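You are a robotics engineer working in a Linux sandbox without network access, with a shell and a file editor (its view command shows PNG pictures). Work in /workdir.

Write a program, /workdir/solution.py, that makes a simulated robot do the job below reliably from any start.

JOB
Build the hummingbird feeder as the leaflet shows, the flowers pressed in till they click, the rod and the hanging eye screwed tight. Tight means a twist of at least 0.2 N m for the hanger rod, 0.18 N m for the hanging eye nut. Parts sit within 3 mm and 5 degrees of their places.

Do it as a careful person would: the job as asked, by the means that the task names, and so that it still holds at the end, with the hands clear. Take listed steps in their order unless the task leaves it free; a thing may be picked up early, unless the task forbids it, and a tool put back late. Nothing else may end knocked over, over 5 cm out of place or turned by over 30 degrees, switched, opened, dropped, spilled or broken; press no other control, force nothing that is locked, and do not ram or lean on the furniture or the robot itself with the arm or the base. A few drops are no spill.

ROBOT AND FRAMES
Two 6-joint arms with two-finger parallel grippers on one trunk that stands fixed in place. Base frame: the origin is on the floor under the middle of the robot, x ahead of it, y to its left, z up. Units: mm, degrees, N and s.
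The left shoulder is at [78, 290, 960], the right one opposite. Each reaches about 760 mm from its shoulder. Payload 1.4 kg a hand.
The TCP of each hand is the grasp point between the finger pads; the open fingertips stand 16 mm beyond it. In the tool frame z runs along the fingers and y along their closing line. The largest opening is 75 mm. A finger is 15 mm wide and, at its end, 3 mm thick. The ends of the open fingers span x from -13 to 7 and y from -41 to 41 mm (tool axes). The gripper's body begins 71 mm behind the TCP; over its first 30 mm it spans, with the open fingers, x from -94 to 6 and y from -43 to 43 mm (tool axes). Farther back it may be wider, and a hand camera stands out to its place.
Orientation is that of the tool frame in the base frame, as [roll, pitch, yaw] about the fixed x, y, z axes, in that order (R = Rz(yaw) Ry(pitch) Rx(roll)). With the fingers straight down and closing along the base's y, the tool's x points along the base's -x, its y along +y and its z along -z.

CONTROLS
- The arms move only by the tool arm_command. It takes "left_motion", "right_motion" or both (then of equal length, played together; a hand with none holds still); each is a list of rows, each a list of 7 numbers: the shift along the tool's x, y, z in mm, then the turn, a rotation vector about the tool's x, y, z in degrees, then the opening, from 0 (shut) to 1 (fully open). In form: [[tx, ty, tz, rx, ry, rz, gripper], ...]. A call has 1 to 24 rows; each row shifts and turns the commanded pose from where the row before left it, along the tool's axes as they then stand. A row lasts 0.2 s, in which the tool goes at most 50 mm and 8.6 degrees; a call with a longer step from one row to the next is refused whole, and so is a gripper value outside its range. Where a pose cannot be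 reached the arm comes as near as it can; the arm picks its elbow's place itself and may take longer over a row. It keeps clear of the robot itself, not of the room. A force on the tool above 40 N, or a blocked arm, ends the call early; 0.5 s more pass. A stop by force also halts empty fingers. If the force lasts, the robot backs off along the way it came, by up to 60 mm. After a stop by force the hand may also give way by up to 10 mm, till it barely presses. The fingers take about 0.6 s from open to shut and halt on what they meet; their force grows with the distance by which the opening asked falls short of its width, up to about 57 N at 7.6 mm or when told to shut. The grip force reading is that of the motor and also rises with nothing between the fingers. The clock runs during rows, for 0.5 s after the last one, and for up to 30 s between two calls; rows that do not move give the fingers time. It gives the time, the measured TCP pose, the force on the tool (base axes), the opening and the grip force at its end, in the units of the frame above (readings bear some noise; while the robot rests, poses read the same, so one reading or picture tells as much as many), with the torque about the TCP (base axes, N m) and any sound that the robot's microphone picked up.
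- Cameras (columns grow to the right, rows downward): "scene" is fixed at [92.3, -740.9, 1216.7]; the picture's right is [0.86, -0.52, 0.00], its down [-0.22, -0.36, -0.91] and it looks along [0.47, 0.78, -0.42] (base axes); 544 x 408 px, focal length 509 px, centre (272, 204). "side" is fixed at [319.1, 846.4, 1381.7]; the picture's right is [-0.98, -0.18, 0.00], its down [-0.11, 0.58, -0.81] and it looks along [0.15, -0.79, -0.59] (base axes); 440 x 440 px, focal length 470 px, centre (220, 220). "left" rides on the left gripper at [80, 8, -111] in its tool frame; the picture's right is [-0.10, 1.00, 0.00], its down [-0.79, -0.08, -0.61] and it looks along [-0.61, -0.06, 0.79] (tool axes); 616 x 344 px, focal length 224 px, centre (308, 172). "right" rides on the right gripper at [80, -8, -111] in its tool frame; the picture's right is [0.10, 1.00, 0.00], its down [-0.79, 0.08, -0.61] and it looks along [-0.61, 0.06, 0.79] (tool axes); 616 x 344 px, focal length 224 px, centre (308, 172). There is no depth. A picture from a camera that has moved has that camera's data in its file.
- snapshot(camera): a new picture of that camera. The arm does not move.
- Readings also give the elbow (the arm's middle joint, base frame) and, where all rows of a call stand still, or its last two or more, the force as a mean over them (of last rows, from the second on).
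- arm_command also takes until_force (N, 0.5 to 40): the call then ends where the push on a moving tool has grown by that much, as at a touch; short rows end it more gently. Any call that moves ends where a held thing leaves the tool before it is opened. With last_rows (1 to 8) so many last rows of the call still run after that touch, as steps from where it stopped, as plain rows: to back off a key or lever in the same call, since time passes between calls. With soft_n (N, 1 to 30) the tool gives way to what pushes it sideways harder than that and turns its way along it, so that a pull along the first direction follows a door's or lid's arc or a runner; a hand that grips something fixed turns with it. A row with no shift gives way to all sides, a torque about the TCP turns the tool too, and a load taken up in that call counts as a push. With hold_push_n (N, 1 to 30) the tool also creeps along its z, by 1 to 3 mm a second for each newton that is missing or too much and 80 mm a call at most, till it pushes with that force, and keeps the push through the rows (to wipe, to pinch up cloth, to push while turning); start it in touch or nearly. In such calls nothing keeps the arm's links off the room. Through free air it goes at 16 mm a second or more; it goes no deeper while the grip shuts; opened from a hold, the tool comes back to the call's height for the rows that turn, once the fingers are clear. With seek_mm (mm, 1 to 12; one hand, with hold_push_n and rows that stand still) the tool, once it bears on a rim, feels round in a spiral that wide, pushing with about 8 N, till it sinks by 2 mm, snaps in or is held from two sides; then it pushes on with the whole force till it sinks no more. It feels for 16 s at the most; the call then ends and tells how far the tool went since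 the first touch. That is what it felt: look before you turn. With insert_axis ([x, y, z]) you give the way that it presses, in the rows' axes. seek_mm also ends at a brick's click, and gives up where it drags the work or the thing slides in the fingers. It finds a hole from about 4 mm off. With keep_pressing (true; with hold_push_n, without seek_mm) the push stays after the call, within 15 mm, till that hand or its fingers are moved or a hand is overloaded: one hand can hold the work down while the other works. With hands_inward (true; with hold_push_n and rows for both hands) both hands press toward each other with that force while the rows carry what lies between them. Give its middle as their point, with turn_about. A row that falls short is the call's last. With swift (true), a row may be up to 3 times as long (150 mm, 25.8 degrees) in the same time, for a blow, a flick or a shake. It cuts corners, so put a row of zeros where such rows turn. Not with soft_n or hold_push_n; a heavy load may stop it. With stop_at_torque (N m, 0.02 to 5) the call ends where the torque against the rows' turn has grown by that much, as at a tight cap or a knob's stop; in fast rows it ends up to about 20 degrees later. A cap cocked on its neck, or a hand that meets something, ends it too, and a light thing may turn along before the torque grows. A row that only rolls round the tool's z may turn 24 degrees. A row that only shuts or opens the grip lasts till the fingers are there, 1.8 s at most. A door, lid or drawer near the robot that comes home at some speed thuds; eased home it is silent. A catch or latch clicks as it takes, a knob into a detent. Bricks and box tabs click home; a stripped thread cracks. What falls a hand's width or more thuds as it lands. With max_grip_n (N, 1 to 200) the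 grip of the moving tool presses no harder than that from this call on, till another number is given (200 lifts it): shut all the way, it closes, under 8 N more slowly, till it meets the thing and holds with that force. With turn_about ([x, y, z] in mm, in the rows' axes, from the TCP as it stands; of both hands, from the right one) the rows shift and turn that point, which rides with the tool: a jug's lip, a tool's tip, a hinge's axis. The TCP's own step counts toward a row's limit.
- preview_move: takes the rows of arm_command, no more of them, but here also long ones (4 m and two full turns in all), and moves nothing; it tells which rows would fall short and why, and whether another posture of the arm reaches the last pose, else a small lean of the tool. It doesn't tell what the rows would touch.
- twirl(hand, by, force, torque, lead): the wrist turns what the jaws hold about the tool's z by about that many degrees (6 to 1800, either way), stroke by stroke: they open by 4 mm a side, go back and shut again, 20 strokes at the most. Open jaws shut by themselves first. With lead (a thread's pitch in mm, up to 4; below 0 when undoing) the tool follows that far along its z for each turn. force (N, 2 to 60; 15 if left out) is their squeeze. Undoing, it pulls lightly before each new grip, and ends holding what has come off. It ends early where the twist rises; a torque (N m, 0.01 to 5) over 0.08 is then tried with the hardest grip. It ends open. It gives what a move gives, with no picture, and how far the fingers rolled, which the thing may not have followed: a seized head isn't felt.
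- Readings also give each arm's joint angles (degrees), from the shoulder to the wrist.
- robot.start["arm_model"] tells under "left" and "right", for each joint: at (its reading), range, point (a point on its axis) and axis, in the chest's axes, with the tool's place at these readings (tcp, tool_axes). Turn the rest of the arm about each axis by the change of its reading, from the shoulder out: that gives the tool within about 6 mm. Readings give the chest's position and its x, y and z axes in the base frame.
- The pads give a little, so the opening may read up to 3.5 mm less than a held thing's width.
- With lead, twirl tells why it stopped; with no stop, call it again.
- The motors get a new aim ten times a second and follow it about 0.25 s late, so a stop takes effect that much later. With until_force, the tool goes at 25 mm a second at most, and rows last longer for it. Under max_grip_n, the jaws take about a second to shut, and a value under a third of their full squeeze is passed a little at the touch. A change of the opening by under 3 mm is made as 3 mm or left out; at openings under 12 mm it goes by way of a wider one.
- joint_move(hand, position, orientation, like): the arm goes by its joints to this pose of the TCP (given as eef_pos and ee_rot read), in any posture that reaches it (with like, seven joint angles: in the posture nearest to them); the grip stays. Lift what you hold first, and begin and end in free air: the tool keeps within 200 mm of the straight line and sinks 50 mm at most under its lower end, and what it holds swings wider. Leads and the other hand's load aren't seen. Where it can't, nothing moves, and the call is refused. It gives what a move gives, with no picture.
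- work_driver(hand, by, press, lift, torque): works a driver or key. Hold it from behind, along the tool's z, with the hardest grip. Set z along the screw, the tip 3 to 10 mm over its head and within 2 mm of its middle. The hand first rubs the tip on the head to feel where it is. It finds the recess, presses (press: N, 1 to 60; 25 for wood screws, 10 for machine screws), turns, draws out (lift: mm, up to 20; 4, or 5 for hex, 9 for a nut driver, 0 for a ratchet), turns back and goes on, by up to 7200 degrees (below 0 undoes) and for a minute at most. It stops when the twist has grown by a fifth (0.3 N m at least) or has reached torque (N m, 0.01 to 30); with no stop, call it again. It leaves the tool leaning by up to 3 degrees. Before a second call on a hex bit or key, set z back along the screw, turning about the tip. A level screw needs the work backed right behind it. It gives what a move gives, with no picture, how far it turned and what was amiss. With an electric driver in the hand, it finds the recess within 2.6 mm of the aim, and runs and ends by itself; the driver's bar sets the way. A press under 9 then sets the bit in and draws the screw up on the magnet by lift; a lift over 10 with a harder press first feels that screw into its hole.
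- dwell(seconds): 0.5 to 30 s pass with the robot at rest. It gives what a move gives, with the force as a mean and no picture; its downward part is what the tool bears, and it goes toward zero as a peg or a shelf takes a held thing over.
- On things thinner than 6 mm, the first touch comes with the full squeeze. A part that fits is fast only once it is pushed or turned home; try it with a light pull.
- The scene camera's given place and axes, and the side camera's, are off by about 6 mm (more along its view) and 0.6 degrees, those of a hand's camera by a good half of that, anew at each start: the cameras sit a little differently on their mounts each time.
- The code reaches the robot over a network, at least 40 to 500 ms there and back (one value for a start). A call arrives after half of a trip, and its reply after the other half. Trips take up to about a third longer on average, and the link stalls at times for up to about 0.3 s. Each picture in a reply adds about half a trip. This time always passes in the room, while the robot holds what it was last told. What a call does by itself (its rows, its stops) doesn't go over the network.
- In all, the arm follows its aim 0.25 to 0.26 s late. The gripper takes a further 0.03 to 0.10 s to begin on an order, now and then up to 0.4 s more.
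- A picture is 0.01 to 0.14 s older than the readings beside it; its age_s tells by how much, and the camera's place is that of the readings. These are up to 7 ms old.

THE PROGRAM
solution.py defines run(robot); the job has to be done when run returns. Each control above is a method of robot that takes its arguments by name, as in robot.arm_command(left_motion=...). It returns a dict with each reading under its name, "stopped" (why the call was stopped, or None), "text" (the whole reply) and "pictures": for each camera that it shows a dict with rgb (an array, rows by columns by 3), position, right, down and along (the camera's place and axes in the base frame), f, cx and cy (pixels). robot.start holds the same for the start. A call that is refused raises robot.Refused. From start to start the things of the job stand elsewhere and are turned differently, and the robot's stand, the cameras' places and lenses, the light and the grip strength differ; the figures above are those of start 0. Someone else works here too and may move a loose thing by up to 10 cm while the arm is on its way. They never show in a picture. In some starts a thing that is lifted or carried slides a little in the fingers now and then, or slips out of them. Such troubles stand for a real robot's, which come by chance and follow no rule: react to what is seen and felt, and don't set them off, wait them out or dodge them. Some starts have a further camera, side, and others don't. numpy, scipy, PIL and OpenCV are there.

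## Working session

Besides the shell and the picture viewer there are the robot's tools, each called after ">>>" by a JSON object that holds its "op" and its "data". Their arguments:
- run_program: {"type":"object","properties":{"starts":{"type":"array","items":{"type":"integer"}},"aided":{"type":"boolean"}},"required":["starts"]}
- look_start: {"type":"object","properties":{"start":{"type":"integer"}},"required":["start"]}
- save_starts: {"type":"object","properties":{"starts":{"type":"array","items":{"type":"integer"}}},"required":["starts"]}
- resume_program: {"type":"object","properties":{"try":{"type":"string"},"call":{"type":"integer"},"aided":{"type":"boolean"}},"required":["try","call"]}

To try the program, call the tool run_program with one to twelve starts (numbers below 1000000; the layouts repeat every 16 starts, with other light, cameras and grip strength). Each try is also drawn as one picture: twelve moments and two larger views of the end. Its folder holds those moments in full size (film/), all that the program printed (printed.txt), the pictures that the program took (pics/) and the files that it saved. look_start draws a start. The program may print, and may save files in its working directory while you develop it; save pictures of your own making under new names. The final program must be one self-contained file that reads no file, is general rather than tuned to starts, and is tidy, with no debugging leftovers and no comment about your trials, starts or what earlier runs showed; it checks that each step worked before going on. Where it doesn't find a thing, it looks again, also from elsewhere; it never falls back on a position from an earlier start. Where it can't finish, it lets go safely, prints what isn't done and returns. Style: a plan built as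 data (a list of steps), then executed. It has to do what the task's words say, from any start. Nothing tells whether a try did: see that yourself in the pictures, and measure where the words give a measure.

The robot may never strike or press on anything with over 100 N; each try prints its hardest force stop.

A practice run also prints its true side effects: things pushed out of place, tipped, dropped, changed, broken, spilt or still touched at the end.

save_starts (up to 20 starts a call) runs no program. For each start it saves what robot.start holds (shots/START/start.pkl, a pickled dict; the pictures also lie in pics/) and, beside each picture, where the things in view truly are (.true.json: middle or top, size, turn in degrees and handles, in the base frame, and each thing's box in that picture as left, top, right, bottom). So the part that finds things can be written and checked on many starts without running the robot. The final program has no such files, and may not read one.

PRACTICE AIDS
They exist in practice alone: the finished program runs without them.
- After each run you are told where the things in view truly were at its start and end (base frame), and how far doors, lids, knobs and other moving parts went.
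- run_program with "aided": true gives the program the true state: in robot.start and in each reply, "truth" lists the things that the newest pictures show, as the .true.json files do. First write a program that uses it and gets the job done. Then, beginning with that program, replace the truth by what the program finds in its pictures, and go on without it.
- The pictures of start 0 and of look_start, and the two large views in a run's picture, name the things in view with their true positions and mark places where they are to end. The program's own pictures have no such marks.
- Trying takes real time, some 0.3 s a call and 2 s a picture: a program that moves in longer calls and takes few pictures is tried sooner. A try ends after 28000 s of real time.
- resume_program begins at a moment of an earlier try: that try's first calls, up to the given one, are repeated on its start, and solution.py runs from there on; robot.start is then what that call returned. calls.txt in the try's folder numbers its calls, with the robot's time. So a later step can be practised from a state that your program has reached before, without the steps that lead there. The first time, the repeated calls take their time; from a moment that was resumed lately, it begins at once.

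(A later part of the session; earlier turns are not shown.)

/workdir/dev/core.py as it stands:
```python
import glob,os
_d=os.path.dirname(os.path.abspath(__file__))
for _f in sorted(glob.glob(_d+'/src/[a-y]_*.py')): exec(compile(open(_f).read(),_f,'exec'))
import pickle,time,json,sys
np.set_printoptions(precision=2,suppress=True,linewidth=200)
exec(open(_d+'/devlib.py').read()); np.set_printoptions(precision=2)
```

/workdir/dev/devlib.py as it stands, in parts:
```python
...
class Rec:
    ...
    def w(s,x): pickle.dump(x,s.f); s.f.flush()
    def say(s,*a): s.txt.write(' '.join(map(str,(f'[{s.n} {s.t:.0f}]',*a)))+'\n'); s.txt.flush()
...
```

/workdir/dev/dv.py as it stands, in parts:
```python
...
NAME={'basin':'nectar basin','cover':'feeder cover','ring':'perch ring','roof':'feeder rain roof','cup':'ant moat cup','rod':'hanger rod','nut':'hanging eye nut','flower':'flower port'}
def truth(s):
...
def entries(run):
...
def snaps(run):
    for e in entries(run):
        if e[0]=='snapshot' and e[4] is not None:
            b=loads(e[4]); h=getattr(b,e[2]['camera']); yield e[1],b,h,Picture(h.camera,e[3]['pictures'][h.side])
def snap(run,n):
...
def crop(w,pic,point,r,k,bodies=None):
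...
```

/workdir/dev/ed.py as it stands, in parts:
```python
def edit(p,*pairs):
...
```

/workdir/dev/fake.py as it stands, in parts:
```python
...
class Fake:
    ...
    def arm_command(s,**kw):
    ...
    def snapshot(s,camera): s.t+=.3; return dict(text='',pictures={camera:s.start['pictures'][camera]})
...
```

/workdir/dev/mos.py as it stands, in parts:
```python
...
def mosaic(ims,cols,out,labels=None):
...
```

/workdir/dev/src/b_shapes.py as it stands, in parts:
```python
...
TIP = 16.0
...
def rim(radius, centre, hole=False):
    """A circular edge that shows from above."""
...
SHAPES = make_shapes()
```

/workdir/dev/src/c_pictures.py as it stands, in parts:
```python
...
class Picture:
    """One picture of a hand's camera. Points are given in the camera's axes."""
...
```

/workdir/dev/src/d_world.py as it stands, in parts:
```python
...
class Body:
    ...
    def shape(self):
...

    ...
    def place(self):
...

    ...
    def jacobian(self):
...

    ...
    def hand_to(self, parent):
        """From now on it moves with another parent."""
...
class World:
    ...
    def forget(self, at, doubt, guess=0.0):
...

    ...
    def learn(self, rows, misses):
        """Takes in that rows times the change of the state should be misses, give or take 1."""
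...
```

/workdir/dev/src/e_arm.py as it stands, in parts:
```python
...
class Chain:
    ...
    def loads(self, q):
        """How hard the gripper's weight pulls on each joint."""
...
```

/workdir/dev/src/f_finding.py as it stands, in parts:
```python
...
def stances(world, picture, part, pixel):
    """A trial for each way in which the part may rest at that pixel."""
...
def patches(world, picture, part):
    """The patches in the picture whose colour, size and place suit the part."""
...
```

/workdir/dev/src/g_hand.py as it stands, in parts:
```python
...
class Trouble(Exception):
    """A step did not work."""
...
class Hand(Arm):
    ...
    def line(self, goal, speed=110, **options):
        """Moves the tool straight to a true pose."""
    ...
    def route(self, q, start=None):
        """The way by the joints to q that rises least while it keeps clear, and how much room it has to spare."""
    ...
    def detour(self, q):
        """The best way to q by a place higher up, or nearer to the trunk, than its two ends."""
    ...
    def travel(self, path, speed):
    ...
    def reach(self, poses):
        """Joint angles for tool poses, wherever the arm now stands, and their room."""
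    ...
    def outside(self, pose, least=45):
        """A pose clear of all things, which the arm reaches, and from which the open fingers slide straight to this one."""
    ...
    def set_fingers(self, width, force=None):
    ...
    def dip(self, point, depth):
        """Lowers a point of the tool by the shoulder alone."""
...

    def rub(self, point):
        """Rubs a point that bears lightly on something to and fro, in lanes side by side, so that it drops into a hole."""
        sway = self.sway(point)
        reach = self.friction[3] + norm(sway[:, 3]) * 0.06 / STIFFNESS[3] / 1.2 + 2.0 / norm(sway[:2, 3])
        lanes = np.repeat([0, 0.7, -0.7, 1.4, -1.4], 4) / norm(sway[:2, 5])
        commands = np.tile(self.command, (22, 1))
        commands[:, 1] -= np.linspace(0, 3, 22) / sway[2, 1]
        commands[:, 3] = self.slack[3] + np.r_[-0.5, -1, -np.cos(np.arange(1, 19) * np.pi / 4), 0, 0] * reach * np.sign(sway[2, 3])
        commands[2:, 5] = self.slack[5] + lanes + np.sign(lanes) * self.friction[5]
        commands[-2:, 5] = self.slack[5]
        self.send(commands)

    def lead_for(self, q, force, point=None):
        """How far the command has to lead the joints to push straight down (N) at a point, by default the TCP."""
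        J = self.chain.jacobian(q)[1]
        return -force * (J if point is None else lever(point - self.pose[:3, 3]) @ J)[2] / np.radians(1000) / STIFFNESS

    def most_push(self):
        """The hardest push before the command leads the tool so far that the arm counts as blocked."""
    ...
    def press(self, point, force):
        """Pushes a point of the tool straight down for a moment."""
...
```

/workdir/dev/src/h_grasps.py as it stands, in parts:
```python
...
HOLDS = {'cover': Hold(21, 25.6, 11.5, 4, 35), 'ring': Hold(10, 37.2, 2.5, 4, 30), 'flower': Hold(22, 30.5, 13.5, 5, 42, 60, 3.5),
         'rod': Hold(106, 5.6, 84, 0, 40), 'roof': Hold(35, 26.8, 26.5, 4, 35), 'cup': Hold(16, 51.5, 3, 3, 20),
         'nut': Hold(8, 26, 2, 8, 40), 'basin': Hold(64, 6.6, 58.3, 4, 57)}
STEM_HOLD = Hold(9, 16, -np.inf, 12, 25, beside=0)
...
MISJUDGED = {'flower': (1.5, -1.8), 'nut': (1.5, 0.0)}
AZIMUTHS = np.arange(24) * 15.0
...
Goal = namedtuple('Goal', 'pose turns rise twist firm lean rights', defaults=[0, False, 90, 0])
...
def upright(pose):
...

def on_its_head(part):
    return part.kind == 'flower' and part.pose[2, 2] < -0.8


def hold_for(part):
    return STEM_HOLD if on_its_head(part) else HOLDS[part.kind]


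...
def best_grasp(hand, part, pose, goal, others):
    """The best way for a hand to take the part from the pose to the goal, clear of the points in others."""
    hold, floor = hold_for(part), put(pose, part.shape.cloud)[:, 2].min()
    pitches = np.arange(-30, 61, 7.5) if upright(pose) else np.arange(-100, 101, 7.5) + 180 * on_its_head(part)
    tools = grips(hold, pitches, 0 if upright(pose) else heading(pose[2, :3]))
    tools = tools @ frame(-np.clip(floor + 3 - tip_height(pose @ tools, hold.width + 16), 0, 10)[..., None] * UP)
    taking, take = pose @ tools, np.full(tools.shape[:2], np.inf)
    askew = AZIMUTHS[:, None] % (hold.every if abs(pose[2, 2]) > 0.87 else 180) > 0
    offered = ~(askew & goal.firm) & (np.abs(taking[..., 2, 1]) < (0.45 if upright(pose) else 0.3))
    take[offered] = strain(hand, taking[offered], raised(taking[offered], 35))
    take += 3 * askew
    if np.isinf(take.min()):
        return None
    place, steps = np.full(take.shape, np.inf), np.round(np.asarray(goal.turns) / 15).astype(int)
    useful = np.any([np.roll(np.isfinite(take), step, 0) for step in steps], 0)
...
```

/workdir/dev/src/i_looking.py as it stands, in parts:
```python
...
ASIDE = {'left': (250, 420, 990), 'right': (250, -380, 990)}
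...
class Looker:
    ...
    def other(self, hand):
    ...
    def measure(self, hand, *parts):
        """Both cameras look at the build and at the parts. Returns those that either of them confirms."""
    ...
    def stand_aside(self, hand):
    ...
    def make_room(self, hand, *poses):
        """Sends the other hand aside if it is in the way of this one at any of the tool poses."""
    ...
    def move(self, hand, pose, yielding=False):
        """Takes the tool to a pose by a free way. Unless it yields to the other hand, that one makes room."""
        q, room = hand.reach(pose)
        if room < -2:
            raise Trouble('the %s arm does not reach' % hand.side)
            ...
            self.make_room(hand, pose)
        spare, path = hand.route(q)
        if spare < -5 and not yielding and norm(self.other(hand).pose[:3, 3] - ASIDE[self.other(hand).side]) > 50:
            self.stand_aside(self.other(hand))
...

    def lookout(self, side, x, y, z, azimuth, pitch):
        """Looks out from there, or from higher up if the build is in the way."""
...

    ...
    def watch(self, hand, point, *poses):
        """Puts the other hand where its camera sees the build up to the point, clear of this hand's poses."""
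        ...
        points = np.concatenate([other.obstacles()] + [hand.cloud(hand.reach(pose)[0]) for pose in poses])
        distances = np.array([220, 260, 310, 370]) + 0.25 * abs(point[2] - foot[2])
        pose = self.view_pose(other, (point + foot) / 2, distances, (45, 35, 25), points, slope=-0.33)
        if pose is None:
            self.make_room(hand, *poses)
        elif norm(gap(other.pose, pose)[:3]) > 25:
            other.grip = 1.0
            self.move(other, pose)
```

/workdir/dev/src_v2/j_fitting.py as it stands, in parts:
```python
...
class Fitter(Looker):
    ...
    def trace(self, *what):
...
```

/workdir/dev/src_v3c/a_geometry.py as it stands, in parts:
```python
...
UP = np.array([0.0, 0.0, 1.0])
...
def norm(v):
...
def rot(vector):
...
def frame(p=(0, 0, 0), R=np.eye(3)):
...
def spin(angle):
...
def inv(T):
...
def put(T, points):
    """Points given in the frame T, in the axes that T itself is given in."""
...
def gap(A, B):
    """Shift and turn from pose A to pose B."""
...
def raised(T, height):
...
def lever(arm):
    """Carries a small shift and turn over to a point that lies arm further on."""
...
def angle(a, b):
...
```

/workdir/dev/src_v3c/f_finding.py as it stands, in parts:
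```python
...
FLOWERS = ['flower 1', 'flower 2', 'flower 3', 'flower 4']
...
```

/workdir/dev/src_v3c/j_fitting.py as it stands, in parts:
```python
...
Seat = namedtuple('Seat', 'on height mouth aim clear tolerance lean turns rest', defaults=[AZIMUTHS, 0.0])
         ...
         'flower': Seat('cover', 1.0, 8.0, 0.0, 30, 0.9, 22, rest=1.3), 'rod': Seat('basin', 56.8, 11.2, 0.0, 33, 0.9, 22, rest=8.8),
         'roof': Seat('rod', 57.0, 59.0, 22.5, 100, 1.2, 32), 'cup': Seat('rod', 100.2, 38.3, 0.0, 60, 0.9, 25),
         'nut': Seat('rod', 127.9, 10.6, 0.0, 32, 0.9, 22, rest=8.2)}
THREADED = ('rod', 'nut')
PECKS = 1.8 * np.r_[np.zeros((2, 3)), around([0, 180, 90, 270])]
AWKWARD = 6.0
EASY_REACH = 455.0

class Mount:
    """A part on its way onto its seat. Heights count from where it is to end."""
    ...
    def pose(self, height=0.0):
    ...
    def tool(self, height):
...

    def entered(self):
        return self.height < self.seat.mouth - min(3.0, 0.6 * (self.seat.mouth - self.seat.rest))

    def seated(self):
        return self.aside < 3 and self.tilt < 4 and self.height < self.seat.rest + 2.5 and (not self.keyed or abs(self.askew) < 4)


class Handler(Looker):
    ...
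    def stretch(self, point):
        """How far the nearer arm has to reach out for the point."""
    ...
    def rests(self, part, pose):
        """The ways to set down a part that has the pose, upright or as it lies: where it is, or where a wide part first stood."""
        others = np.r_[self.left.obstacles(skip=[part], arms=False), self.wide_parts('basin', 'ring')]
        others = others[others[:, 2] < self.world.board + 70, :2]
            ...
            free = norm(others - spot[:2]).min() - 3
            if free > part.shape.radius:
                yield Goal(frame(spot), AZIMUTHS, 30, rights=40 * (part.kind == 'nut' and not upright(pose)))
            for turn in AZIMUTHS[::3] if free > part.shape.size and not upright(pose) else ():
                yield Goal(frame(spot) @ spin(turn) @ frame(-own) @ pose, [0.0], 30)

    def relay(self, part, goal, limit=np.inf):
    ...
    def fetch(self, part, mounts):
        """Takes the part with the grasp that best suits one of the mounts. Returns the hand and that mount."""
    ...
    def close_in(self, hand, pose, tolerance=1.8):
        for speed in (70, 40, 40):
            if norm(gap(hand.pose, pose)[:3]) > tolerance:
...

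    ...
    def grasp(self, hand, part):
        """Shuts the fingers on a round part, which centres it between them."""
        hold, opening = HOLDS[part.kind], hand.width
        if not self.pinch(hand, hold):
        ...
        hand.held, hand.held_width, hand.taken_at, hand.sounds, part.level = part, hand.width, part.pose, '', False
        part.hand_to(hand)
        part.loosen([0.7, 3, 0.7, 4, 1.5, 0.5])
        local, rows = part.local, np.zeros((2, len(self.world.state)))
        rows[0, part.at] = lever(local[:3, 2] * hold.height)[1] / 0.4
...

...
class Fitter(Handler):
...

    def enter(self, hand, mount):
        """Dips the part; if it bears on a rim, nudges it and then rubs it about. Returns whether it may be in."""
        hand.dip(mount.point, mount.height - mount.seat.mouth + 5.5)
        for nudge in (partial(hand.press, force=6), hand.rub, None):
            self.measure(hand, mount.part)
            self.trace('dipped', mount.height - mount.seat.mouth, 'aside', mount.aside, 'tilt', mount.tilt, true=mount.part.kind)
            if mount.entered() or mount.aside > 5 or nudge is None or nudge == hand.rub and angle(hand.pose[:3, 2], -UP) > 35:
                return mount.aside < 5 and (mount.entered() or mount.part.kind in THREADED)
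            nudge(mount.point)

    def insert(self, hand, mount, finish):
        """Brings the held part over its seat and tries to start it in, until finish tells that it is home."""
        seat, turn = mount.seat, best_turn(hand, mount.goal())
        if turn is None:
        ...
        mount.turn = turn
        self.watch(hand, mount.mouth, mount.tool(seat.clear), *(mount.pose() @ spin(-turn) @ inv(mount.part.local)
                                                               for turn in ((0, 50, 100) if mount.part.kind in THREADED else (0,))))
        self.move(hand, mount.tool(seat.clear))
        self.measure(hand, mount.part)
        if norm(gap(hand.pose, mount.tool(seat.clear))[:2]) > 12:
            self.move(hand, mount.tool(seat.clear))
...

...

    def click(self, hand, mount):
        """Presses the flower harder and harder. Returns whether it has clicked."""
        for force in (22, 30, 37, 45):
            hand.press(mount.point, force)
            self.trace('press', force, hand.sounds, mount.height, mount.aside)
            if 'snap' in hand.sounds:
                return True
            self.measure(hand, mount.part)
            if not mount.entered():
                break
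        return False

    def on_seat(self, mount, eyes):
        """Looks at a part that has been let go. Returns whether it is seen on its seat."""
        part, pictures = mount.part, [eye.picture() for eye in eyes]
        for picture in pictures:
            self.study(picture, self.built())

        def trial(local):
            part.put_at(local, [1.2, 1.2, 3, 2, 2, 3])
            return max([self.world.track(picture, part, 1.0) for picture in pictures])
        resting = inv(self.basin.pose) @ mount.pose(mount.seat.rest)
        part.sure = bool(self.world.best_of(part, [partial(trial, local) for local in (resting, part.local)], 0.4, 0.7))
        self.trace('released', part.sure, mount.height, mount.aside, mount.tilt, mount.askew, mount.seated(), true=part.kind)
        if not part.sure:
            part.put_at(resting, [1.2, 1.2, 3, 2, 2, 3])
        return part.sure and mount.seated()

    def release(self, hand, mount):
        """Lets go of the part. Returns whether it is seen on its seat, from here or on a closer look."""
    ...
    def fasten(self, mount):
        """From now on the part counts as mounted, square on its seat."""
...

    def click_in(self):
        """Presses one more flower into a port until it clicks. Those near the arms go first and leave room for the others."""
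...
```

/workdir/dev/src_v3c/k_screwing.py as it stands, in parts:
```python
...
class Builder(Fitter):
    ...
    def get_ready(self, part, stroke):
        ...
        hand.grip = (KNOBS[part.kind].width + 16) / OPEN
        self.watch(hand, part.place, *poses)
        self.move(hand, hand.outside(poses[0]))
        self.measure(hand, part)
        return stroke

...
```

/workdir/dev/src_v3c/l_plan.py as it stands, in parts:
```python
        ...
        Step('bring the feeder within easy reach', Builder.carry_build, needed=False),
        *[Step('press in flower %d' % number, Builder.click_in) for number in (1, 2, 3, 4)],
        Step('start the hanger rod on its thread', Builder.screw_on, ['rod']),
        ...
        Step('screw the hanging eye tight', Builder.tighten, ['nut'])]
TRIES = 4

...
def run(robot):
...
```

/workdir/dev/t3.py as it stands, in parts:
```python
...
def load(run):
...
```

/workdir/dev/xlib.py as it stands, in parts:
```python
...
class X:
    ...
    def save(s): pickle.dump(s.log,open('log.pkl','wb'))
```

```bash
cd /workdir/dev; cat > /tmp/e.py <<'E'
from ed import edit
edit('h_grasps.py',
 ("""def on_its_head(part):
    return part.kind == 'flower' and part.pose[2, 2] < -0.8


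def hold_for(part):
    return STEM_HOLD if on_its_head(part) else HOLDS[part.kind]
""","""def on_its_head(pose):
    return angle(pose[:3, 2], UP) > 150


def hold_for(part, pose):
    return STEM_HOLD if on_its_head(pose) else HOLDS[part.kind]
"""),
 ("hold_for(part), put","hold_for(part, pose), put"),("180 * on_its_head(part)","180 * on_its_head(pose)"),
 ("hold.every if abs(pose[2, 2]) > 0.87 else 180","hold.every if upright(pose) or on_its_head(pose) else 180"))
edit('j_fitting.py',
 ("""'roof': Seat('rod', 57.0, 59.0, 22.5, 100, 1.2, 32), 'cup': Seat('rod', 100.2, 38.3, 0.0, 60, 0.9, 25),
         'nut': Seat('rod', 127.9, 10.6, 0.0, 32, 0.9, 22, rest=8.2)}""",
  """'roof': Seat('rod', 58.3, 57.7, 22.5, 99, 1.2, 32), 'cup': Seat('rod', 101.9, 36.6, 0.0, 58, 0.9, 25),
         'nut': Seat('rod', 129.6, 8.9, 0.0, 30, 0.9, 22, rest=6.5)}"""),
 ("""        return self.aside < 3 and self.tilt < 4 and self.height < self.seat.rest + 2.5 and (not self.keyed or abs(self.askew) < 4)
""","""        square = abs(self.askew) < 4 and self.height < 2.5 if self.keyed else self.height < self.seat.rest + 4
        return square and self.aside < 3 and self.tilt < 4
"""),
 ('''        """The ways to set down a part that has the pose, upright or as it lies: where it is, or where a wide part first stood."""
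''','''        """The ways to set down a part that has the pose: where it is, or where a wide part first stood.

        It may be left upright or as it lies; a flower that stands on its head can only be laid on its side.
        """
'''),
 ("""            if free > part.shape.radius:
                yield Goal(frame(spot), AZIMUTHS, 30, rights=40 * (part.kind == 'nut' and not upright(pose)))
            for turn in AZIMUTHS[::3] if free > part.shape.size and not upright(pose) else ():
                yield Goal(frame(spot) @ spin(turn) @ frame(-own) @ pose, [0.0], 30)
""","""            if free > part.shape.radius and not on_its_head(pose):
                yield Goal(frame(spot), AZIMUTHS, 30, rights=40 * (part.kind == 'nut' and not upright(pose)))
            for there in frame(spot) @ spin(AZIMUTHS[::3]) if free > part.shape.size and not upright(pose) else ():
                yield Goal(there @ ON_ITS_SIDE, AZIMUTHS, 30, lean=np.inf) if on_its_head(pose) else Goal(there @ frame(-own) @ pose, [0.0], 30)
"""),
 ("AWKWARD = 6.0\n","ON_ITS_SIDE = frame((0, 16, 18.6), rot((97.5, 0, 0)))\nAWKWARD = 6.0\n"),
 ("for speed in (70, 40, 40):","for speed in (70, 40, 40, 40, 40):"),
 ("hold, opening = HOLDS[part.kind], hand.width","hold, opening = hold_for(part, part.pose), hand.width"),
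 ("""        part.hand_to(hand)
""","""        part.hand_to(hand)
        self.world.forget(hand.misjudged, *MISJUDGED.get(part.kind, (0.5, 0.0)))
"""),
)
edit('i_looking.py',
 ("""        spare, path = hand.route(q)
        if spare < -5 and not yielding""","    def lookout(",
"""        for attempt in range(3):
            spare, path = hand.route(q)
            if (attempt or spare < -5) and not yielding and norm(other.pose[:3, 3] - ASIDE[other.side]) > 50:
                self.stand_aside(other)
                spare, path = hand.route(q)
            if spare < -5:
                spare, path = max((spare, path), hand.detour(q), key=lambda way: way[0])
            self.trace('move', hand.side, pose[:3, 3], angle(pose[:3, 2], -UP), 'spare', spare, attempt, quiet=spare > 0 and not attempt)
            if spare < -12:
                raise Trouble('there is no free way for the %s arm' % hand.side)
            hand.travel(path, 60 if hand.held else 80)
            if np.abs(hand.q - q).max() < 3.5:
                return
        raise Trouble('the %s arm does not get there' % hand.side)

"""),
 ("        q, room = hand.reach(pose)\n        if room < -2:","        other, (q, room) = self.other(hand), hand.reach(pose)\n        if room < -2:"),
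 ("np.array([220, 260, 310, 370])","np.array([220, 260, 310, 370, 430])"),
 ("(45, 35, 25), points","(45, 35, 25, 53, 60), points"),
 ("""            other.grip = 1.0
            self.move(other, pose)""","""            other.grip = 1.0
            self.move(other, pose, yielding=True)"""),
)
E
python3 - < /tmp/e.py; cat > /tmp/a.py <<'E'
from dv import *
p=SHAPES['flower']; T=frame((0,16,18.6),rot((97.5,0,0))); c=put(T,p.cloud); print(c.min(0),c.max(0))
for n in (372,386,399,506,520,705,719):
    b,h,pic=snap('016_start6',n); w=b.world
    part=min([x for x in b.parts.values() if x.kind=='flower' and x.parent is None],key=lambda x:norm(x.place-(480,0,740)))
    part.sure=False
    for pixel,point in patches(w,pic,part):
        o=[]
        for t in stances(w,pic,part,pixel):
            st=(part.base,w.state.copy(),w.spread.copy()); q=t(); o.append(f'{t.args[-2].tilt}:{q:.2f}/z{part.place[2]:.0f}'); part.base,w.state,w.spread=st
        print(n,point.round(),round(norm(point-pic.camera.place)),o)
E
python3 - < /tmp/a.py
```

```text
[-15.    -8.76   0.73] [15.   16.29 30.67]
506 [477. -12. 762.] 211 ['0:0.46/z743', '61:0.51/z746', '61:0.47/z747', '180:0.80/z769']
520 [477. -12. 762.] 208 ['0:0.51/z741', '61:0.48/z747', '61:0.38/z744', '180:0.85/z769']
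705 [480. -19. 762.] 205 ['0:0.46/z742', '61:0.47/z744', '61:0.53/z746', '180:0.82/z768']
719 [480. -20. 762.] 203 ['0:0.39/z742', '61:0.47/z744', '61:0.52/z746', '180:0.77/z768']
```

```bash
cd /workdir/dev; cat > /tmp/a.py <<'E'
from dv import *
from multiprocessing import Pool
def job(run):
    out=[]; T=None; last=[]
    for e in entries(run):
        if e[3].get('truth') and e[0]=='snapshot': T=e[3]['truth']
        if e[0]!='snapshot' or e[4] is None or e[1]>420: continue
        b=loads(e[4]); h=getattr(b,e[2]['camera'])
        if h.held: continue
        c=h.camera.place
        if any(norm(c-x)<30 for x in last): continue
        last.append(c)
        pic=Picture(h.camera,e[3]['pictures'][h.side]); w=b.world
        fl=[x for x in b.parts.values() if x.kind=='flower' and x.parent is None]
        if not fl: continue
        for x in fl: x.sure=x.known=False
        part=fl[0]
        for pixel,point in patches(w,pic,part):
            ts=[t for t in T if t['name']==NAME['flower'] and norm((point-t['centre'])[:2])<35 and t['centre'][2]<765]
            q={}
            for t in stances(w,pic,part,pixel):
                st=(part.base,w.state.copy(),w.spread.copy()); k=t.args[-2].tilt; q[k]=max(q.get(k,0),t()); part.base,w.state,w.spread=st
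            out.append((int(run.split('start')[1]),e[1],norm(point-c),min(ts,key=lambda t:norm((point-t['centre'])[:2]))['tilt'] if ts else -1,q[0],q[61],q[180]))
    return out
R=np.array(sum(Pool(2).map(job,[f'016_start{s}' for s in (0,3,6,7,11,4)]),[]))
np.save('/tmp/fl.npy',R)
for name,k,col in (('upright',(R[:,3]>=0)&(R[:,3]<20),4),('tipped',(R[:,3]>40)&(R[:,3]<90),5),('head',R[:,3]>150,6),('none',R[:,3]<0,4)):
    for lo,hi in ((0,250),(250,350),(350,520)):
        X=R[k&(R[:,2]>lo)&(R[:,2]<=hi)]
        if len(X): print(name,lo,len(X),'median',np.median(X[:,4:],0).round(2).tolist(),'wins',np.bincount(X[:,4:].argmax(1)[X[:,4:].max(1)>.6],minlength=3),'none',(X[:,4:].max(1)<=.6).sum())
E
time python3 - < /tmp/a.py
```

```text
upright 0 63 median [0.85, 0.56, 0.29] wins [60  1  1] none 1
upright 250 73 median [0.78, 0.5, 0.39] wins [64  1  1] none 7
upright 350 94 median [0.77, 0.55, 0.42] wins [80  4  1] none 9
tipped 0 6 median [0.22, 0.82, 0.33] wins [0 6 0] none 0
tipped 250 5 median [0.37, 0.82, 0.28] wins [0 5 0] none 0
tipped 350 9 median [0.31, 0.59, 0.33] wins [0 4 0] none 5
head 0 1 median [0.69, 0.66, 0.91] wins [0 0 1] none 0
head 250 2 median [0.29, 0.49, 0.77] wins [0 0 2] none 0
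head 350 1 median [0.75, 0.66, 0.89] wins [0 0 1] none 0
none 0 4 median [0.49, 0.3, 0.05] wins [2 0 0] none 2
none 250 2 median [0.16, 0.33, 0.0] wins [0 0 0] none 2
none 350 21 median [0.31, 0.29, 0.22] wins [7 0 0] none 14
real	2m3.137s
user	3m51.292s
sys	0m8.518s
```

```bash
cd /workdir/dev; python3 - <<'E'
import numpy as np
R=np.load('/tmp/fl.npy'); np.set_printoptions(precision=2,suppress=True)
k=(R[:,3]>=0)&(R[:,3]<20)&(R[:,4:].argmax(1)>0)&(R[:,4:].max(1)>.6); print(R[k]); print(R[R[:,3]>150])
E
cat > /tmp/a.py <<'E'
import re,glob,collections
C=collections.Counter()
for d in sorted(glob.glob('/workdir/runs/016_start*')):
    L=[l for l in open(d+'/log.txt') if '      .' not in l]
    seq=[]; kind='?'
    for l in L+['[0 0] x']:
        w=l.split(']',1)[1].split() if ']' in l else ['x']
        if w and w[0]=='took': kind=w[1]
        if w and w[0]=='dipped': seq.append(float(w[1]))
        elif seq and w and w[0] not in('SOUND','STOPPED','regain'):
            C[kind,len(seq),seq[-1]<-3]+=1; seq=[]
for k in sorted(C): print(k,C[k])
E
python3 - < /tmp/a.py
```

```text
[[  3.    87.   308.52   0.     0.55   0.44   0.61]
 [  6.    24.   355.56   0.     0.66   0.74   0.39]
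 [  6.   114.   293.78   0.     0.     0.7    0.65]
 [  7.   107.   500.21   0.     0.6    0.75   0.46]
 [  7.   140.   418.56   0.     0.64   0.74   0.4 ]
 [ 11.    87.   356.74   0.     0.     0.7    0.38]
 [  4.     4.   431.22   0.     0.68   0.34   0.71]
 [  4.    10.   244.13   0.     0.     0.72   0.59]
 [  4.    16.   234.3    0.     0.46   0.48   0.72]]
[[  6.   312.   239.92 180.     0.69   0.66   0.91]
 [  6.   328.   333.21 180.     0.35   0.47   0.78]
 [  6.   330.   347.47 180.     0.24   0.5    0.76]
 [  6.   384.   366.83 180.     0.75   0.66   0.89]]
('cover', 1, True) 11
('cover', 2, True) 1
('cover', 3, False) 2
('cup', 1, True) 7
('cup', 3, False) 1
('flower', 1, False) 3
('flower', 1, True) 29
('flower', 2, False) 2
('flower', 2, True) 3
('flower', 3, False) 29
('flower', 3, True) 2
('nut', 1, False) 1
('nut', 1, True) 1
('ring', 1, True) 11
('ring', 2, True) 1
('rod', 1, False) 9
('rod', 1, True) 2
('roof', 1, True) 6
```

```bash
cd /workdir/dev; cat > /tmp/e.py <<'E'
from ed import edit
edit('g_hand.py',("    def rub(self","    def lead_for(",""))
edit('i_looking.py',
 ("        if pose is None:\n            self.make_room(hand, *poses)","",
"""        if pose is not None and norm(gap(other.pose, pose)[:3]) > 25:
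            other.grip = 1.0
            with suppress(Trouble):
                self.move(other, pose, yielding=True)
        if pose is None or norm(gap(other.pose, pose)[:3]) > 25:
            self.make_room(hand, *poses)
"""))
edit('k_screwing.py',
 ("""        self.watch(hand, part.place, *poses)
        self.move(hand, hand.outside(poses[0]))
""","""        self.make_room(hand, poses[0])
        self.move(hand, hand.outside(poses[0]))
        self.watch(hand, part.place, *poses)
"""))
edit('l_plan.py',("Builder.click_in) for number","Builder.click_in, [number]) for number"),("TRIES = 4","TRIES = 6"))
edit('j_fitting.py',
 ("    def enter(self","    def insert(",
'''    def enter(self, hand, mount):
        """Dips the part, and nudges it if it bears on a rim. Returns whether it may be in."""
        hand.dip(mount.point, mount.height - mount.seat.mouth + 5.5)
        self.measure(hand, mount.part)
        self.trace('dipped', mount.height - mount.seat.mouth, 'aside', mount.aside, 'tilt', mount.tilt, true=mount.part.kind)
        if mount.aside < 5 and not mount.entered():
            hand.press(mount.point, 6)
            self.measure(hand, mount.part)
            self.trace('nudged', mount.height - mount.seat.mouth, 'aside', mount.aside, 'tilt', mount.tilt, true=mount.part.kind)
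            mount.touch()
        return mount.aside < 5 and (mount.entered() or mount.part.kind in THREADED)

'''),
 ("""        self.watch(hand, mount.mouth, mount.tool(seat.clear), *(mount.pose() @ spin(-turn) @ inv(mount.part.local)
                                                               for turn in ((0, 50, 100) if mount.part.kind in THREADED else (0,))))
        self.move(hand, mount.tool(seat.clear))
""","""        self.move(hand, mount.tool(seat.clear))
        self.watch(hand, mount.mouth, *mount.pose() @ spin([0, -50, -100] if mount.part.kind in THREADED else [0]) @ inv(mount.part.local))
"""),
 ("""    def entered(self):""",'''    def touch(self):
        """Takes in that the part bears on something, so that it cannot be above its rim."""
        world, above = self.part.world, self.height - self.seat.mouth
        if 0 < above < 4:
            own, below = (lever(self.point - body.place) @ body.jacobian() for body in (self.part, world.parts[self.seat.on]))
            world.learn((own - below)[2:3] / 0.4, np.array([-0.3 - above]) / 0.4)

    def entered(self):'''),
 ("    def click(self","    def on_seat(",
'''    def click(self, hand, mount):
        """Presses the held flower harder and harder. Returns whether it has clicked, or at least stays in its port."""
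        for force in PRESSES:
            hand.press(mount.point, min(force, hand.most_push()))
            self.trace('press', force, hand.most_push(), hand.sounds, mount.height, mount.aside)
            if 'snap' in hand.sounds:
                break
            self.measure(hand, mount.part)
            if not mount.entered():
                return False
        return True

    def poke(self, hand, mount, axes):
        """Presses a flower that stands loose in its port with the shut fingertips, until it clicks."""
        top = mount.part.shape.height * UP
        hand.set_fingers(0, 20)
        self.move(hand, frame(put(mount.part.pose, top) + 30 * UP, axes) @ frame(-TIP * UP))
        self.measure(hand, mount.part)
        self.close_in(hand, frame(put(mount.part.pose, top) + 7 * UP, axes) @ frame(-TIP * UP))
        hand.dip(put(hand.pose, TIP * UP), 9)
        for force in PRESSES:
            if 'snap' not in hand.sounds:
                hand.press(put(hand.pose, TIP * UP), min(force, hand.most_push()))
                self.trace('poke', force, hand.sounds, put(inv(mount.part.pose) @ hand.pose, TIP * UP), true='flower')
        hand.line(raised(hand.pose, 35), free=False)

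'''),
 ("    def click_in(self","",
'''    def click_in(self, count):
        """Presses flowers into the ports until so many have clicked. Those near the arms go first and leave room for the others."""
        while len(self.free_ports) > len(FLOWERS) - count:
            flower = min((self.parts[name] for name in FLOWERS if not self.parts[name].fitted),
                         key=lambda part: (part.parent is None, not part.known, self.stretch(part.place)))
            hand, mount = self.fetch(flower, [Mount(flower, port) for port in self.free_ports])
            self.insert(hand, mount, self.click)
            axes = hand.pose[:3, :3]
            try:
                if self.release(hand, mount) and 'snap' not in hand.sounds:
                    self.poke(hand, mount, axes)
                if 'snap' not in hand.sounds:
                    raise Trouble('the flower does not click')
            finally:
                if 'snap' in hand.sounds:
                    self.free_ports.remove(mount.port)
                    self.fasten(mount)
'''),
 ("AWKWARD = 6.0\n","PRESSES = (22, 30, 39)\nAWKWARD = 6.0\n"),
)
E
python3 - < /tmp/e.py; sed -n 78,92p ../runs/016_start5/calls.txt | cut -c1-150
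cat > x1.py <<'E'
def old(run):
    f=open(f'/workdir/runs/{run}/log.pkl','rb'); o={}
    while True:
        try: e=pickle.load(f)
        except EOFError: return o
        o[e[1]]=e
        if e[1]>95: return o
def run(robot):
    E=old('016_start5'); R=Rec(robot,84)
    def rod():
        R.snapshot(camera='left')
        return [(t['centre'],t['tilt']) for t in R.truth if t['name']==NAME['rod']]
    R.say(rod())
    for n in (85,86,87,88):
        kw=dict(E[n][2]); rows=kw.pop('left_motion')
        for part in ([rows] if n<88 else [rows[:3],rows[3:6],rows[6:]]):
            if part:
                r=R.arm_command(left_motion=part,**kw); R.say(n,len(part),r['left_eef_pos'],r['left_ee_rot'],r['left_contact_force'],r['left_grip_width'],rod())
E
./mk.sh x1.py; python3 - <<'E'
from dv import *
for e in entries('016_start5'):
    if 83<=e[1]<=89 and e[0]=='arm_command': print(e[1],{k:v for k,v in e[2].items() if 'motion' not in k},e[3]['left_eef_pos'],e[3]['left_contact_force'],e[3]['left_grip_width']); 84<e[1]<89 and print(np.array(e[2]['left_motion']).round(2)[:8].tolist())
    if e[1]>89: break
E
```

```text
78 127.6 s arm_command
79 129.0 s arm_command
80 131.2 s arm_command
81 133.3 s arm_command
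82 133.5 s snapshot
83 138.2 s arm_command
84 138.4 s snapshot
85 140.7 s arm_command
86 142.5 s arm_command
87 143.9 s arm_command
88 146.4 s arm_command
89 148.7 s arm_command
90 148.8 s snapshot
91 154.9 s arm_command
92 155.1 s snapshot
83 {'swift': True} [322.9, 469.9, 869.0] [0.1, 0.0, 0.0] 5.0
85 {} [328.4, 472.3, 855.0] [1.0, 1.1, 0.6] 5.0
[[3.12, -0.04, 3.1, -0.0, 0.6, -0.02, 0.0], [4.46, 3.15, 3.89, -1.13, 0.33, -0.01, 0.0], [0.54, -3.38, 4.24, 0.31, -0.15, 0.49, 0.0], [0.83, -1.21, 3.02, -0.03, -0.02, -1.19, 0.0], [0.6, -0.16, 0.63, 0.02, 0.1, 0.02, 0.0], [0.0, 0.0, 0.0, 0.0, 0.0, 0.0, 0.0], [0.0, 0.0, 0.0, 0.0, 0.0, 0.0, 0.0]]
86 {} [327.3, 471.6, 847.1] [-0.4, -1.5, 3.6] 5.0
[[2.63, -0.39, 1.07, 0.16, 0.8, 0.13, 0.0], [3.47, -0.13, 1.9, 0.02, 0.71, 0.01, 0.0], [3.12, -0.12, 1.71, 0.02, 0.64, 0.01, 0.0], [0.68, -0.03, 0.38, 0.0, 0.14, 0.0, 0.0], [0.0, 0.0, 0.0, 0.0, 0.0, 0.0, 0.0], [0.0, 0.0, 0.0, 0.0, 0.0, 0.0, 0.0]]
87 {} [327.4, 472.0, 847.5] [-0.8, 0.2, -0.4] 19.0
[[-10.73, 1.02, -3.26, 0.38, -1.63, 0.35, 0.0], [0.0, 0.0, 0.0, 0.0, 0.0, 0.0, 0.0], [0.0, 0.0, 0.0, 0.0, 0.0, 0.0, 0.25]]
88 {} [296.1, 453.4, 870.8] [1.8, -0.2, -0.4] 19.0
[[7.16, -0.31, -6.6, 0.03, 0.65, 0.01, 0.25], [3.9, -0.17, -6.28, 0.01, 0.13, 0.01, 0.25], [4.89, -0.21, -8.35, 0.01, 0.11, 0.0, 0.25], [4.98, 2.28, -8.78, -0.31, 0.08, -0.38, 0.25], [3.74, -1.26, -7.43, 0.66, -0.05, 0.77, 0.25], [1.99, -0.0, -4.66, -0.01, -0.09, -0.01, 0.25], [-0.2, 0.08, -0.94, -0.02, -0.15, -0.01, 0.25], [0.0, 0.0, 0.0, 0.0, 0.0, 0.0, 0.25]]
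89 {} [252.4, 425.7, 883.7] [0.0, -0.6, -1.4] 74.8
```

>>> {"op": "resume_program", "data": {"try": "016_start5", "call": 84, "aided": true}}

```text
start 5: the program ran to its end; ended at 149 s after 13 calls; force stops 0; side effects: feeder rod on the floor; picture: runs/017_start5/film.png
truly, at the start (base frame, mm): nectar basin middle [428.0, 220.0, 778.0], turned -90.0 degrees; feeder cover middle [360.0, 494.0, 758.0], turned 52.0 degrees; perch ring middle [533.0, -19.0, 752.0], turned 32.0 degrees; feeder rain roof middle [568.0, 470.0, 766.0], turned -90.0 degrees; ant moat cup middle [312.0, 81.0, 757.0], turned 31.0 degrees; hanger rod middle [458.0, -170.0, 813.0], turned -90.0 degrees; hanging eye nut middle [554.0, -168.0, 756.0], turned 161.0 degrees; flower port middle [328.0, 219.0, 756.0], turned 157.0 degrees; flower port middle [612.0, 219.0, 756.0], turned 77.0 degrees; flower port middle [541.0, 320.0, 756.0], turned 27.0 degrees; flower port middle [332.0, 316.0, 756.0], turned 68.0 degrees; feeder parts board middle [488.0, 220.0, 744.0], turned -90.0 degrees
truly, at the end (base frame, mm): nectar basin middle [427.0, 220.0, 778.0], turned -90.0 degrees; feeder cover middle [427.0, 220.0, 787.0], turned 2.0 degrees; perch ring middle [428.0, 221.0, 791.0], turned 92.0 degrees; feeder rain roof middle [568.0, 470.0, 766.0], turned -90.0 degrees; ant moat cup middle [312.0, 81.0, 757.0], turned 31.0 degrees; hanger rod middle [-60.0, 484.0, 12.0], turned -82.0 degrees; hanging eye nut middle [554.0, -168.0, 756.0], turned 161.0 degrees; flower port middle [328.0, 219.0, 756.0], turned 157.0 degrees; flower port middle [612.0, 219.0, 756.0], turned 77.0 degrees; flower port middle [541.0, 320.0, 756.0], turned 27.0 degrees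; flower port middle [332.0, 316.0, 756.0], turned 68.0 degrees; feeder parts board middle [488.0, 220.0, 744.0], turned -90.0 degrees
```

```bash
cd /workdir/dev; cat ../runs/017_start5/log.txt; python3 - <<'E'
from dv import *
ims=[];lab=[]
for e in entries('017_start5'):
    if e[0]=='snapshot': ims.append(Image.fromarray(e[3]['pictures']['left']['rgb']).crop((200,80,420,344)).resize((440,528))); lab.append(str(e[1]))
os.path.exists('/tmp/c.png') and os.remove('/tmp/c.png')
mosaic(ims[:6],3,'/tmp/c.png',lab)
E
```

```text
[85 138] [([320.0, 470.0, 835.0], 1)]
[87 141] 85 7 [328.0, 472.0, 854.9] [178.0, 40.6, -150.7] [-1.1, -0.3, 1.1] 5.0 [([325.0, 473.0, 821.0], 1)]
[89 143] 86 6 [327.2, 471.2, 847.1] [178.1, 39.6, -150.6] [-1.6, -0.1, 4.0] 5.0 [([323.0, 472.0, 814.0], 4)]
[91 145] 87 3 [327.2, 472.1, 847.6] [178.1, 39.7, -150.5] [-0.6, 0.3, 0.9] 19.0 [([304.0, 467.0, 812.0], 9)]
[92 146] SOUND heard: thud, thud
[93 146] 88 3 [316.5, 465.0, 859.0] [178.1, 41.0, -150.5] [2.2, -0.1, 0.0] 19.0 [([-59.0, 483.0, 14.0], 90)]
[95 148] 88 3 [298.1, 454.5, 869.5] [178.1, 41.1, -150.5] [2.7, 0.2, 0.7] 19.0 [([-60.0, 484.0, 12.0], 91)]
[97 149] 88 3 [296.0, 453.7, 870.3] [178.0, 40.9, -150.7] [1.3, 0.8, 0.1] 19.0 [([-60.0, 484.0, 12.0], 91)]
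```

View /tmp/c.png

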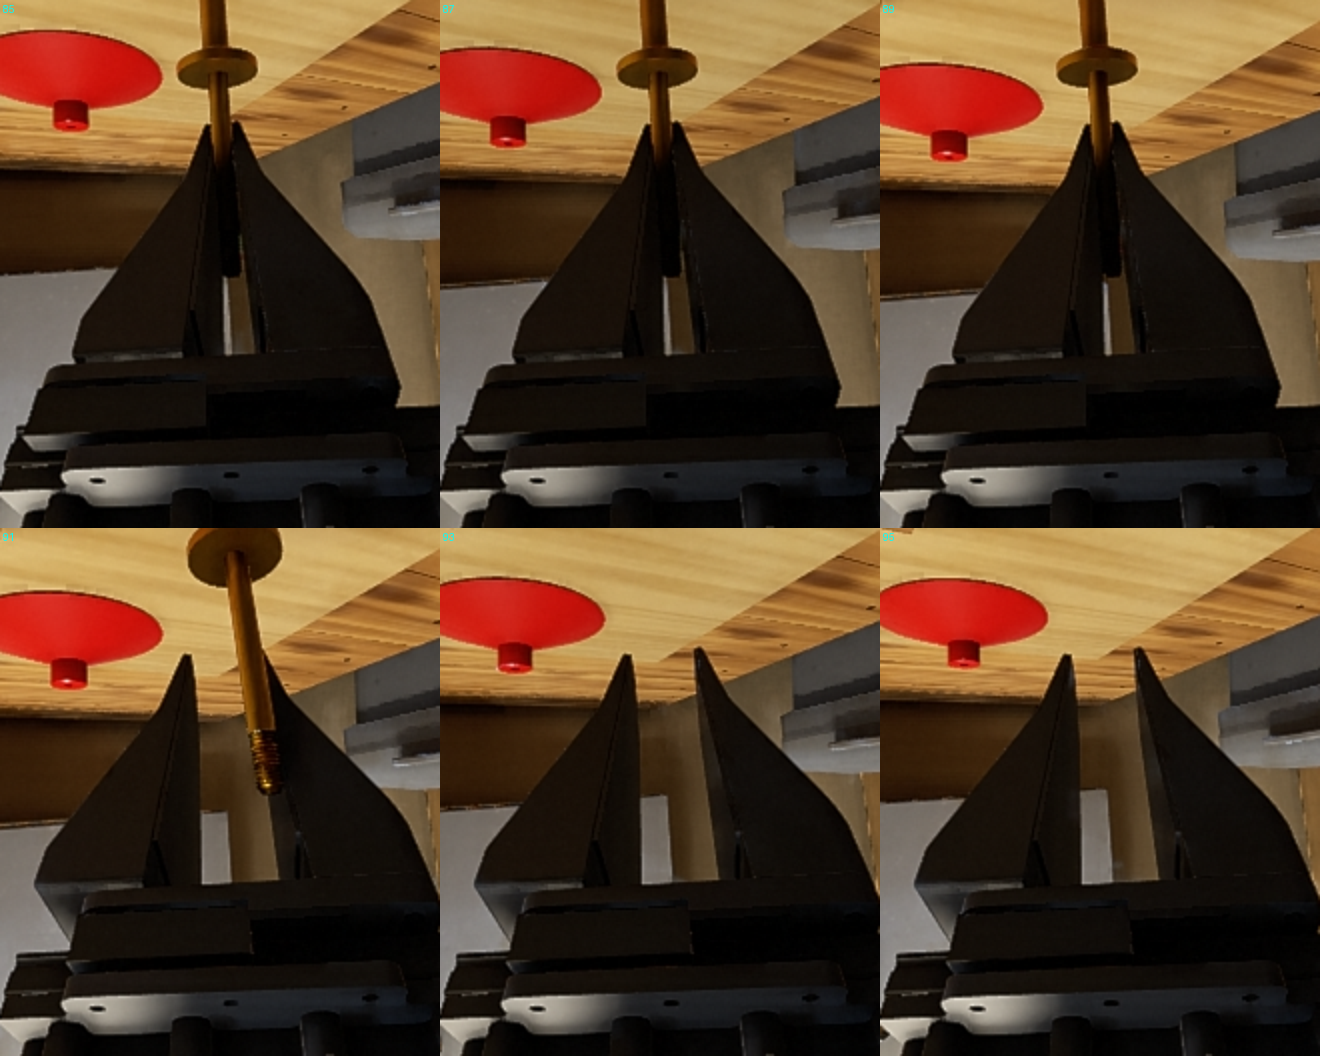

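```bash
cd /workdir/dev; python3 - <<'E'
from dv import *
for s in range(16):
    for t in truth(s):
        if 'board' in t['name']: print(s,{k:v for k,v in t.items() if k not in('box',)})
ims=[];lab=[]
for e in entries('017_start5'):
    if e[0]=='snapshot' and e[1] in (89,91): ims.append(Image.fromarray(e[3]['pictures']['left']['rgb']).crop((230,0,390,110)).resize((640,440),Image.BICUBIC)); lab.append(str(e[1]))
b,h,p=snap('016_start5',90); ims.append(Image.fromarray(p.rgb.astype(np.uint8)).resize((640,357))); lab.append('90')
b,h,p=snap('016_start5',92); ims.append(Image.fromarray(p.rgb.astype(np.uint8)).resize((640,357))); lab.append('92')
os.remove('/tmp/c.png'); mosaic(ims,2,'/tmp/c.png',lab)
E
```

```text
0 {'name': 'feeder parts board', 'centre': [547.0, 71.0, 744.0], 'size': [860.0, 340.0, 18.0], 'yaw': -89.0, 'tilt': 0, 'foot_top_z': [735.0, 753.0]}
1 {'name': 'feeder parts board', 'centre': [497.0, 224.0, 744.0], 'size': [860.0, 340.0, 18.0], 'yaw': -90.0, 'tilt': 0, 'foot_top_z': [735.0, 753.0]}
2 {'name': 'feeder parts board', 'centre': [543.0, 182.0, 744.0], 'size': [860.0, 340.0, 18.0], 'yaw': -89.0, 'tilt': 0, 'foot_top_z': [735.0, 753.0]}
3 {'name': 'feeder parts board', 'centre': [538.0, 20.0, 744.0], 'size': [860.0, 340.0, 18.0], 'yaw': -90.0, 'tilt': 0, 'foot_top_z': [735.0, 753.0]}
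5 {'name': 'feeder parts board', 'centre': [488.0, 220.0, 744.0], 'size': [860.0, 340.0, 18.0], 'yaw': -90.0, 'tilt': 0, 'foot_top_z': [735.0, 753.0]}
7 {'name': 'feeder parts board', 'centre': [538.0, 74.0, 744.0], 'size': [860.0, 340.0, 18.0], 'yaw': -89.0, 'tilt': 0, 'foot_top_z': [735.0, 753.0]}
8 {'name': 'feeder parts board', 'centre': [538.0, 170.0, 744.0], 'size': [860.0, 340.0, 18.0], 'yaw': -90.0, 'tilt': 0, 'foot_top_z': [735.0, 753.0]}
9 {'name': 'feeder parts board', 'centre': [546.0, 74.0, 744.0], 'size': [860.0, 340.0, 18.0], 'yaw': -90.0, 'tilt': 0, 'foot_top_z': [735.0, 753.0]}
11 {'name': 'feeder parts board', 'centre': [535.0, 146.0, 744.0], 'size': [860.0, 340.0, 18.0], 'yaw': -89.0, 'tilt': 0, 'foot_top_z': [735.0, 753.0]}
13 {'name': 'feeder parts board', 'centre': [526.0, 34.0, 744.0], 'size': [860.0, 340.0, 18.0], 'yaw': -90.0, 'tilt': 0, 'foot_top_z': [735.0, 753.0]}
14 {'name': 'feeder parts board', 'centre': [538.0, 20.0, 744.0], 'size': [860.0, 340.0, 18.0], 'yaw': -90.0, 'tilt': 0, 'foot_top_z': [735.0, 753.0]}
15 {'name': 'feeder parts board', 'centre': [537.0, 207.0, 744.0], 'size': [860.0, 340.0, 18.0], 'yaw': -88.0, 'tilt': 0, 'foot_top_z': [735.0, 753.0]}
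```

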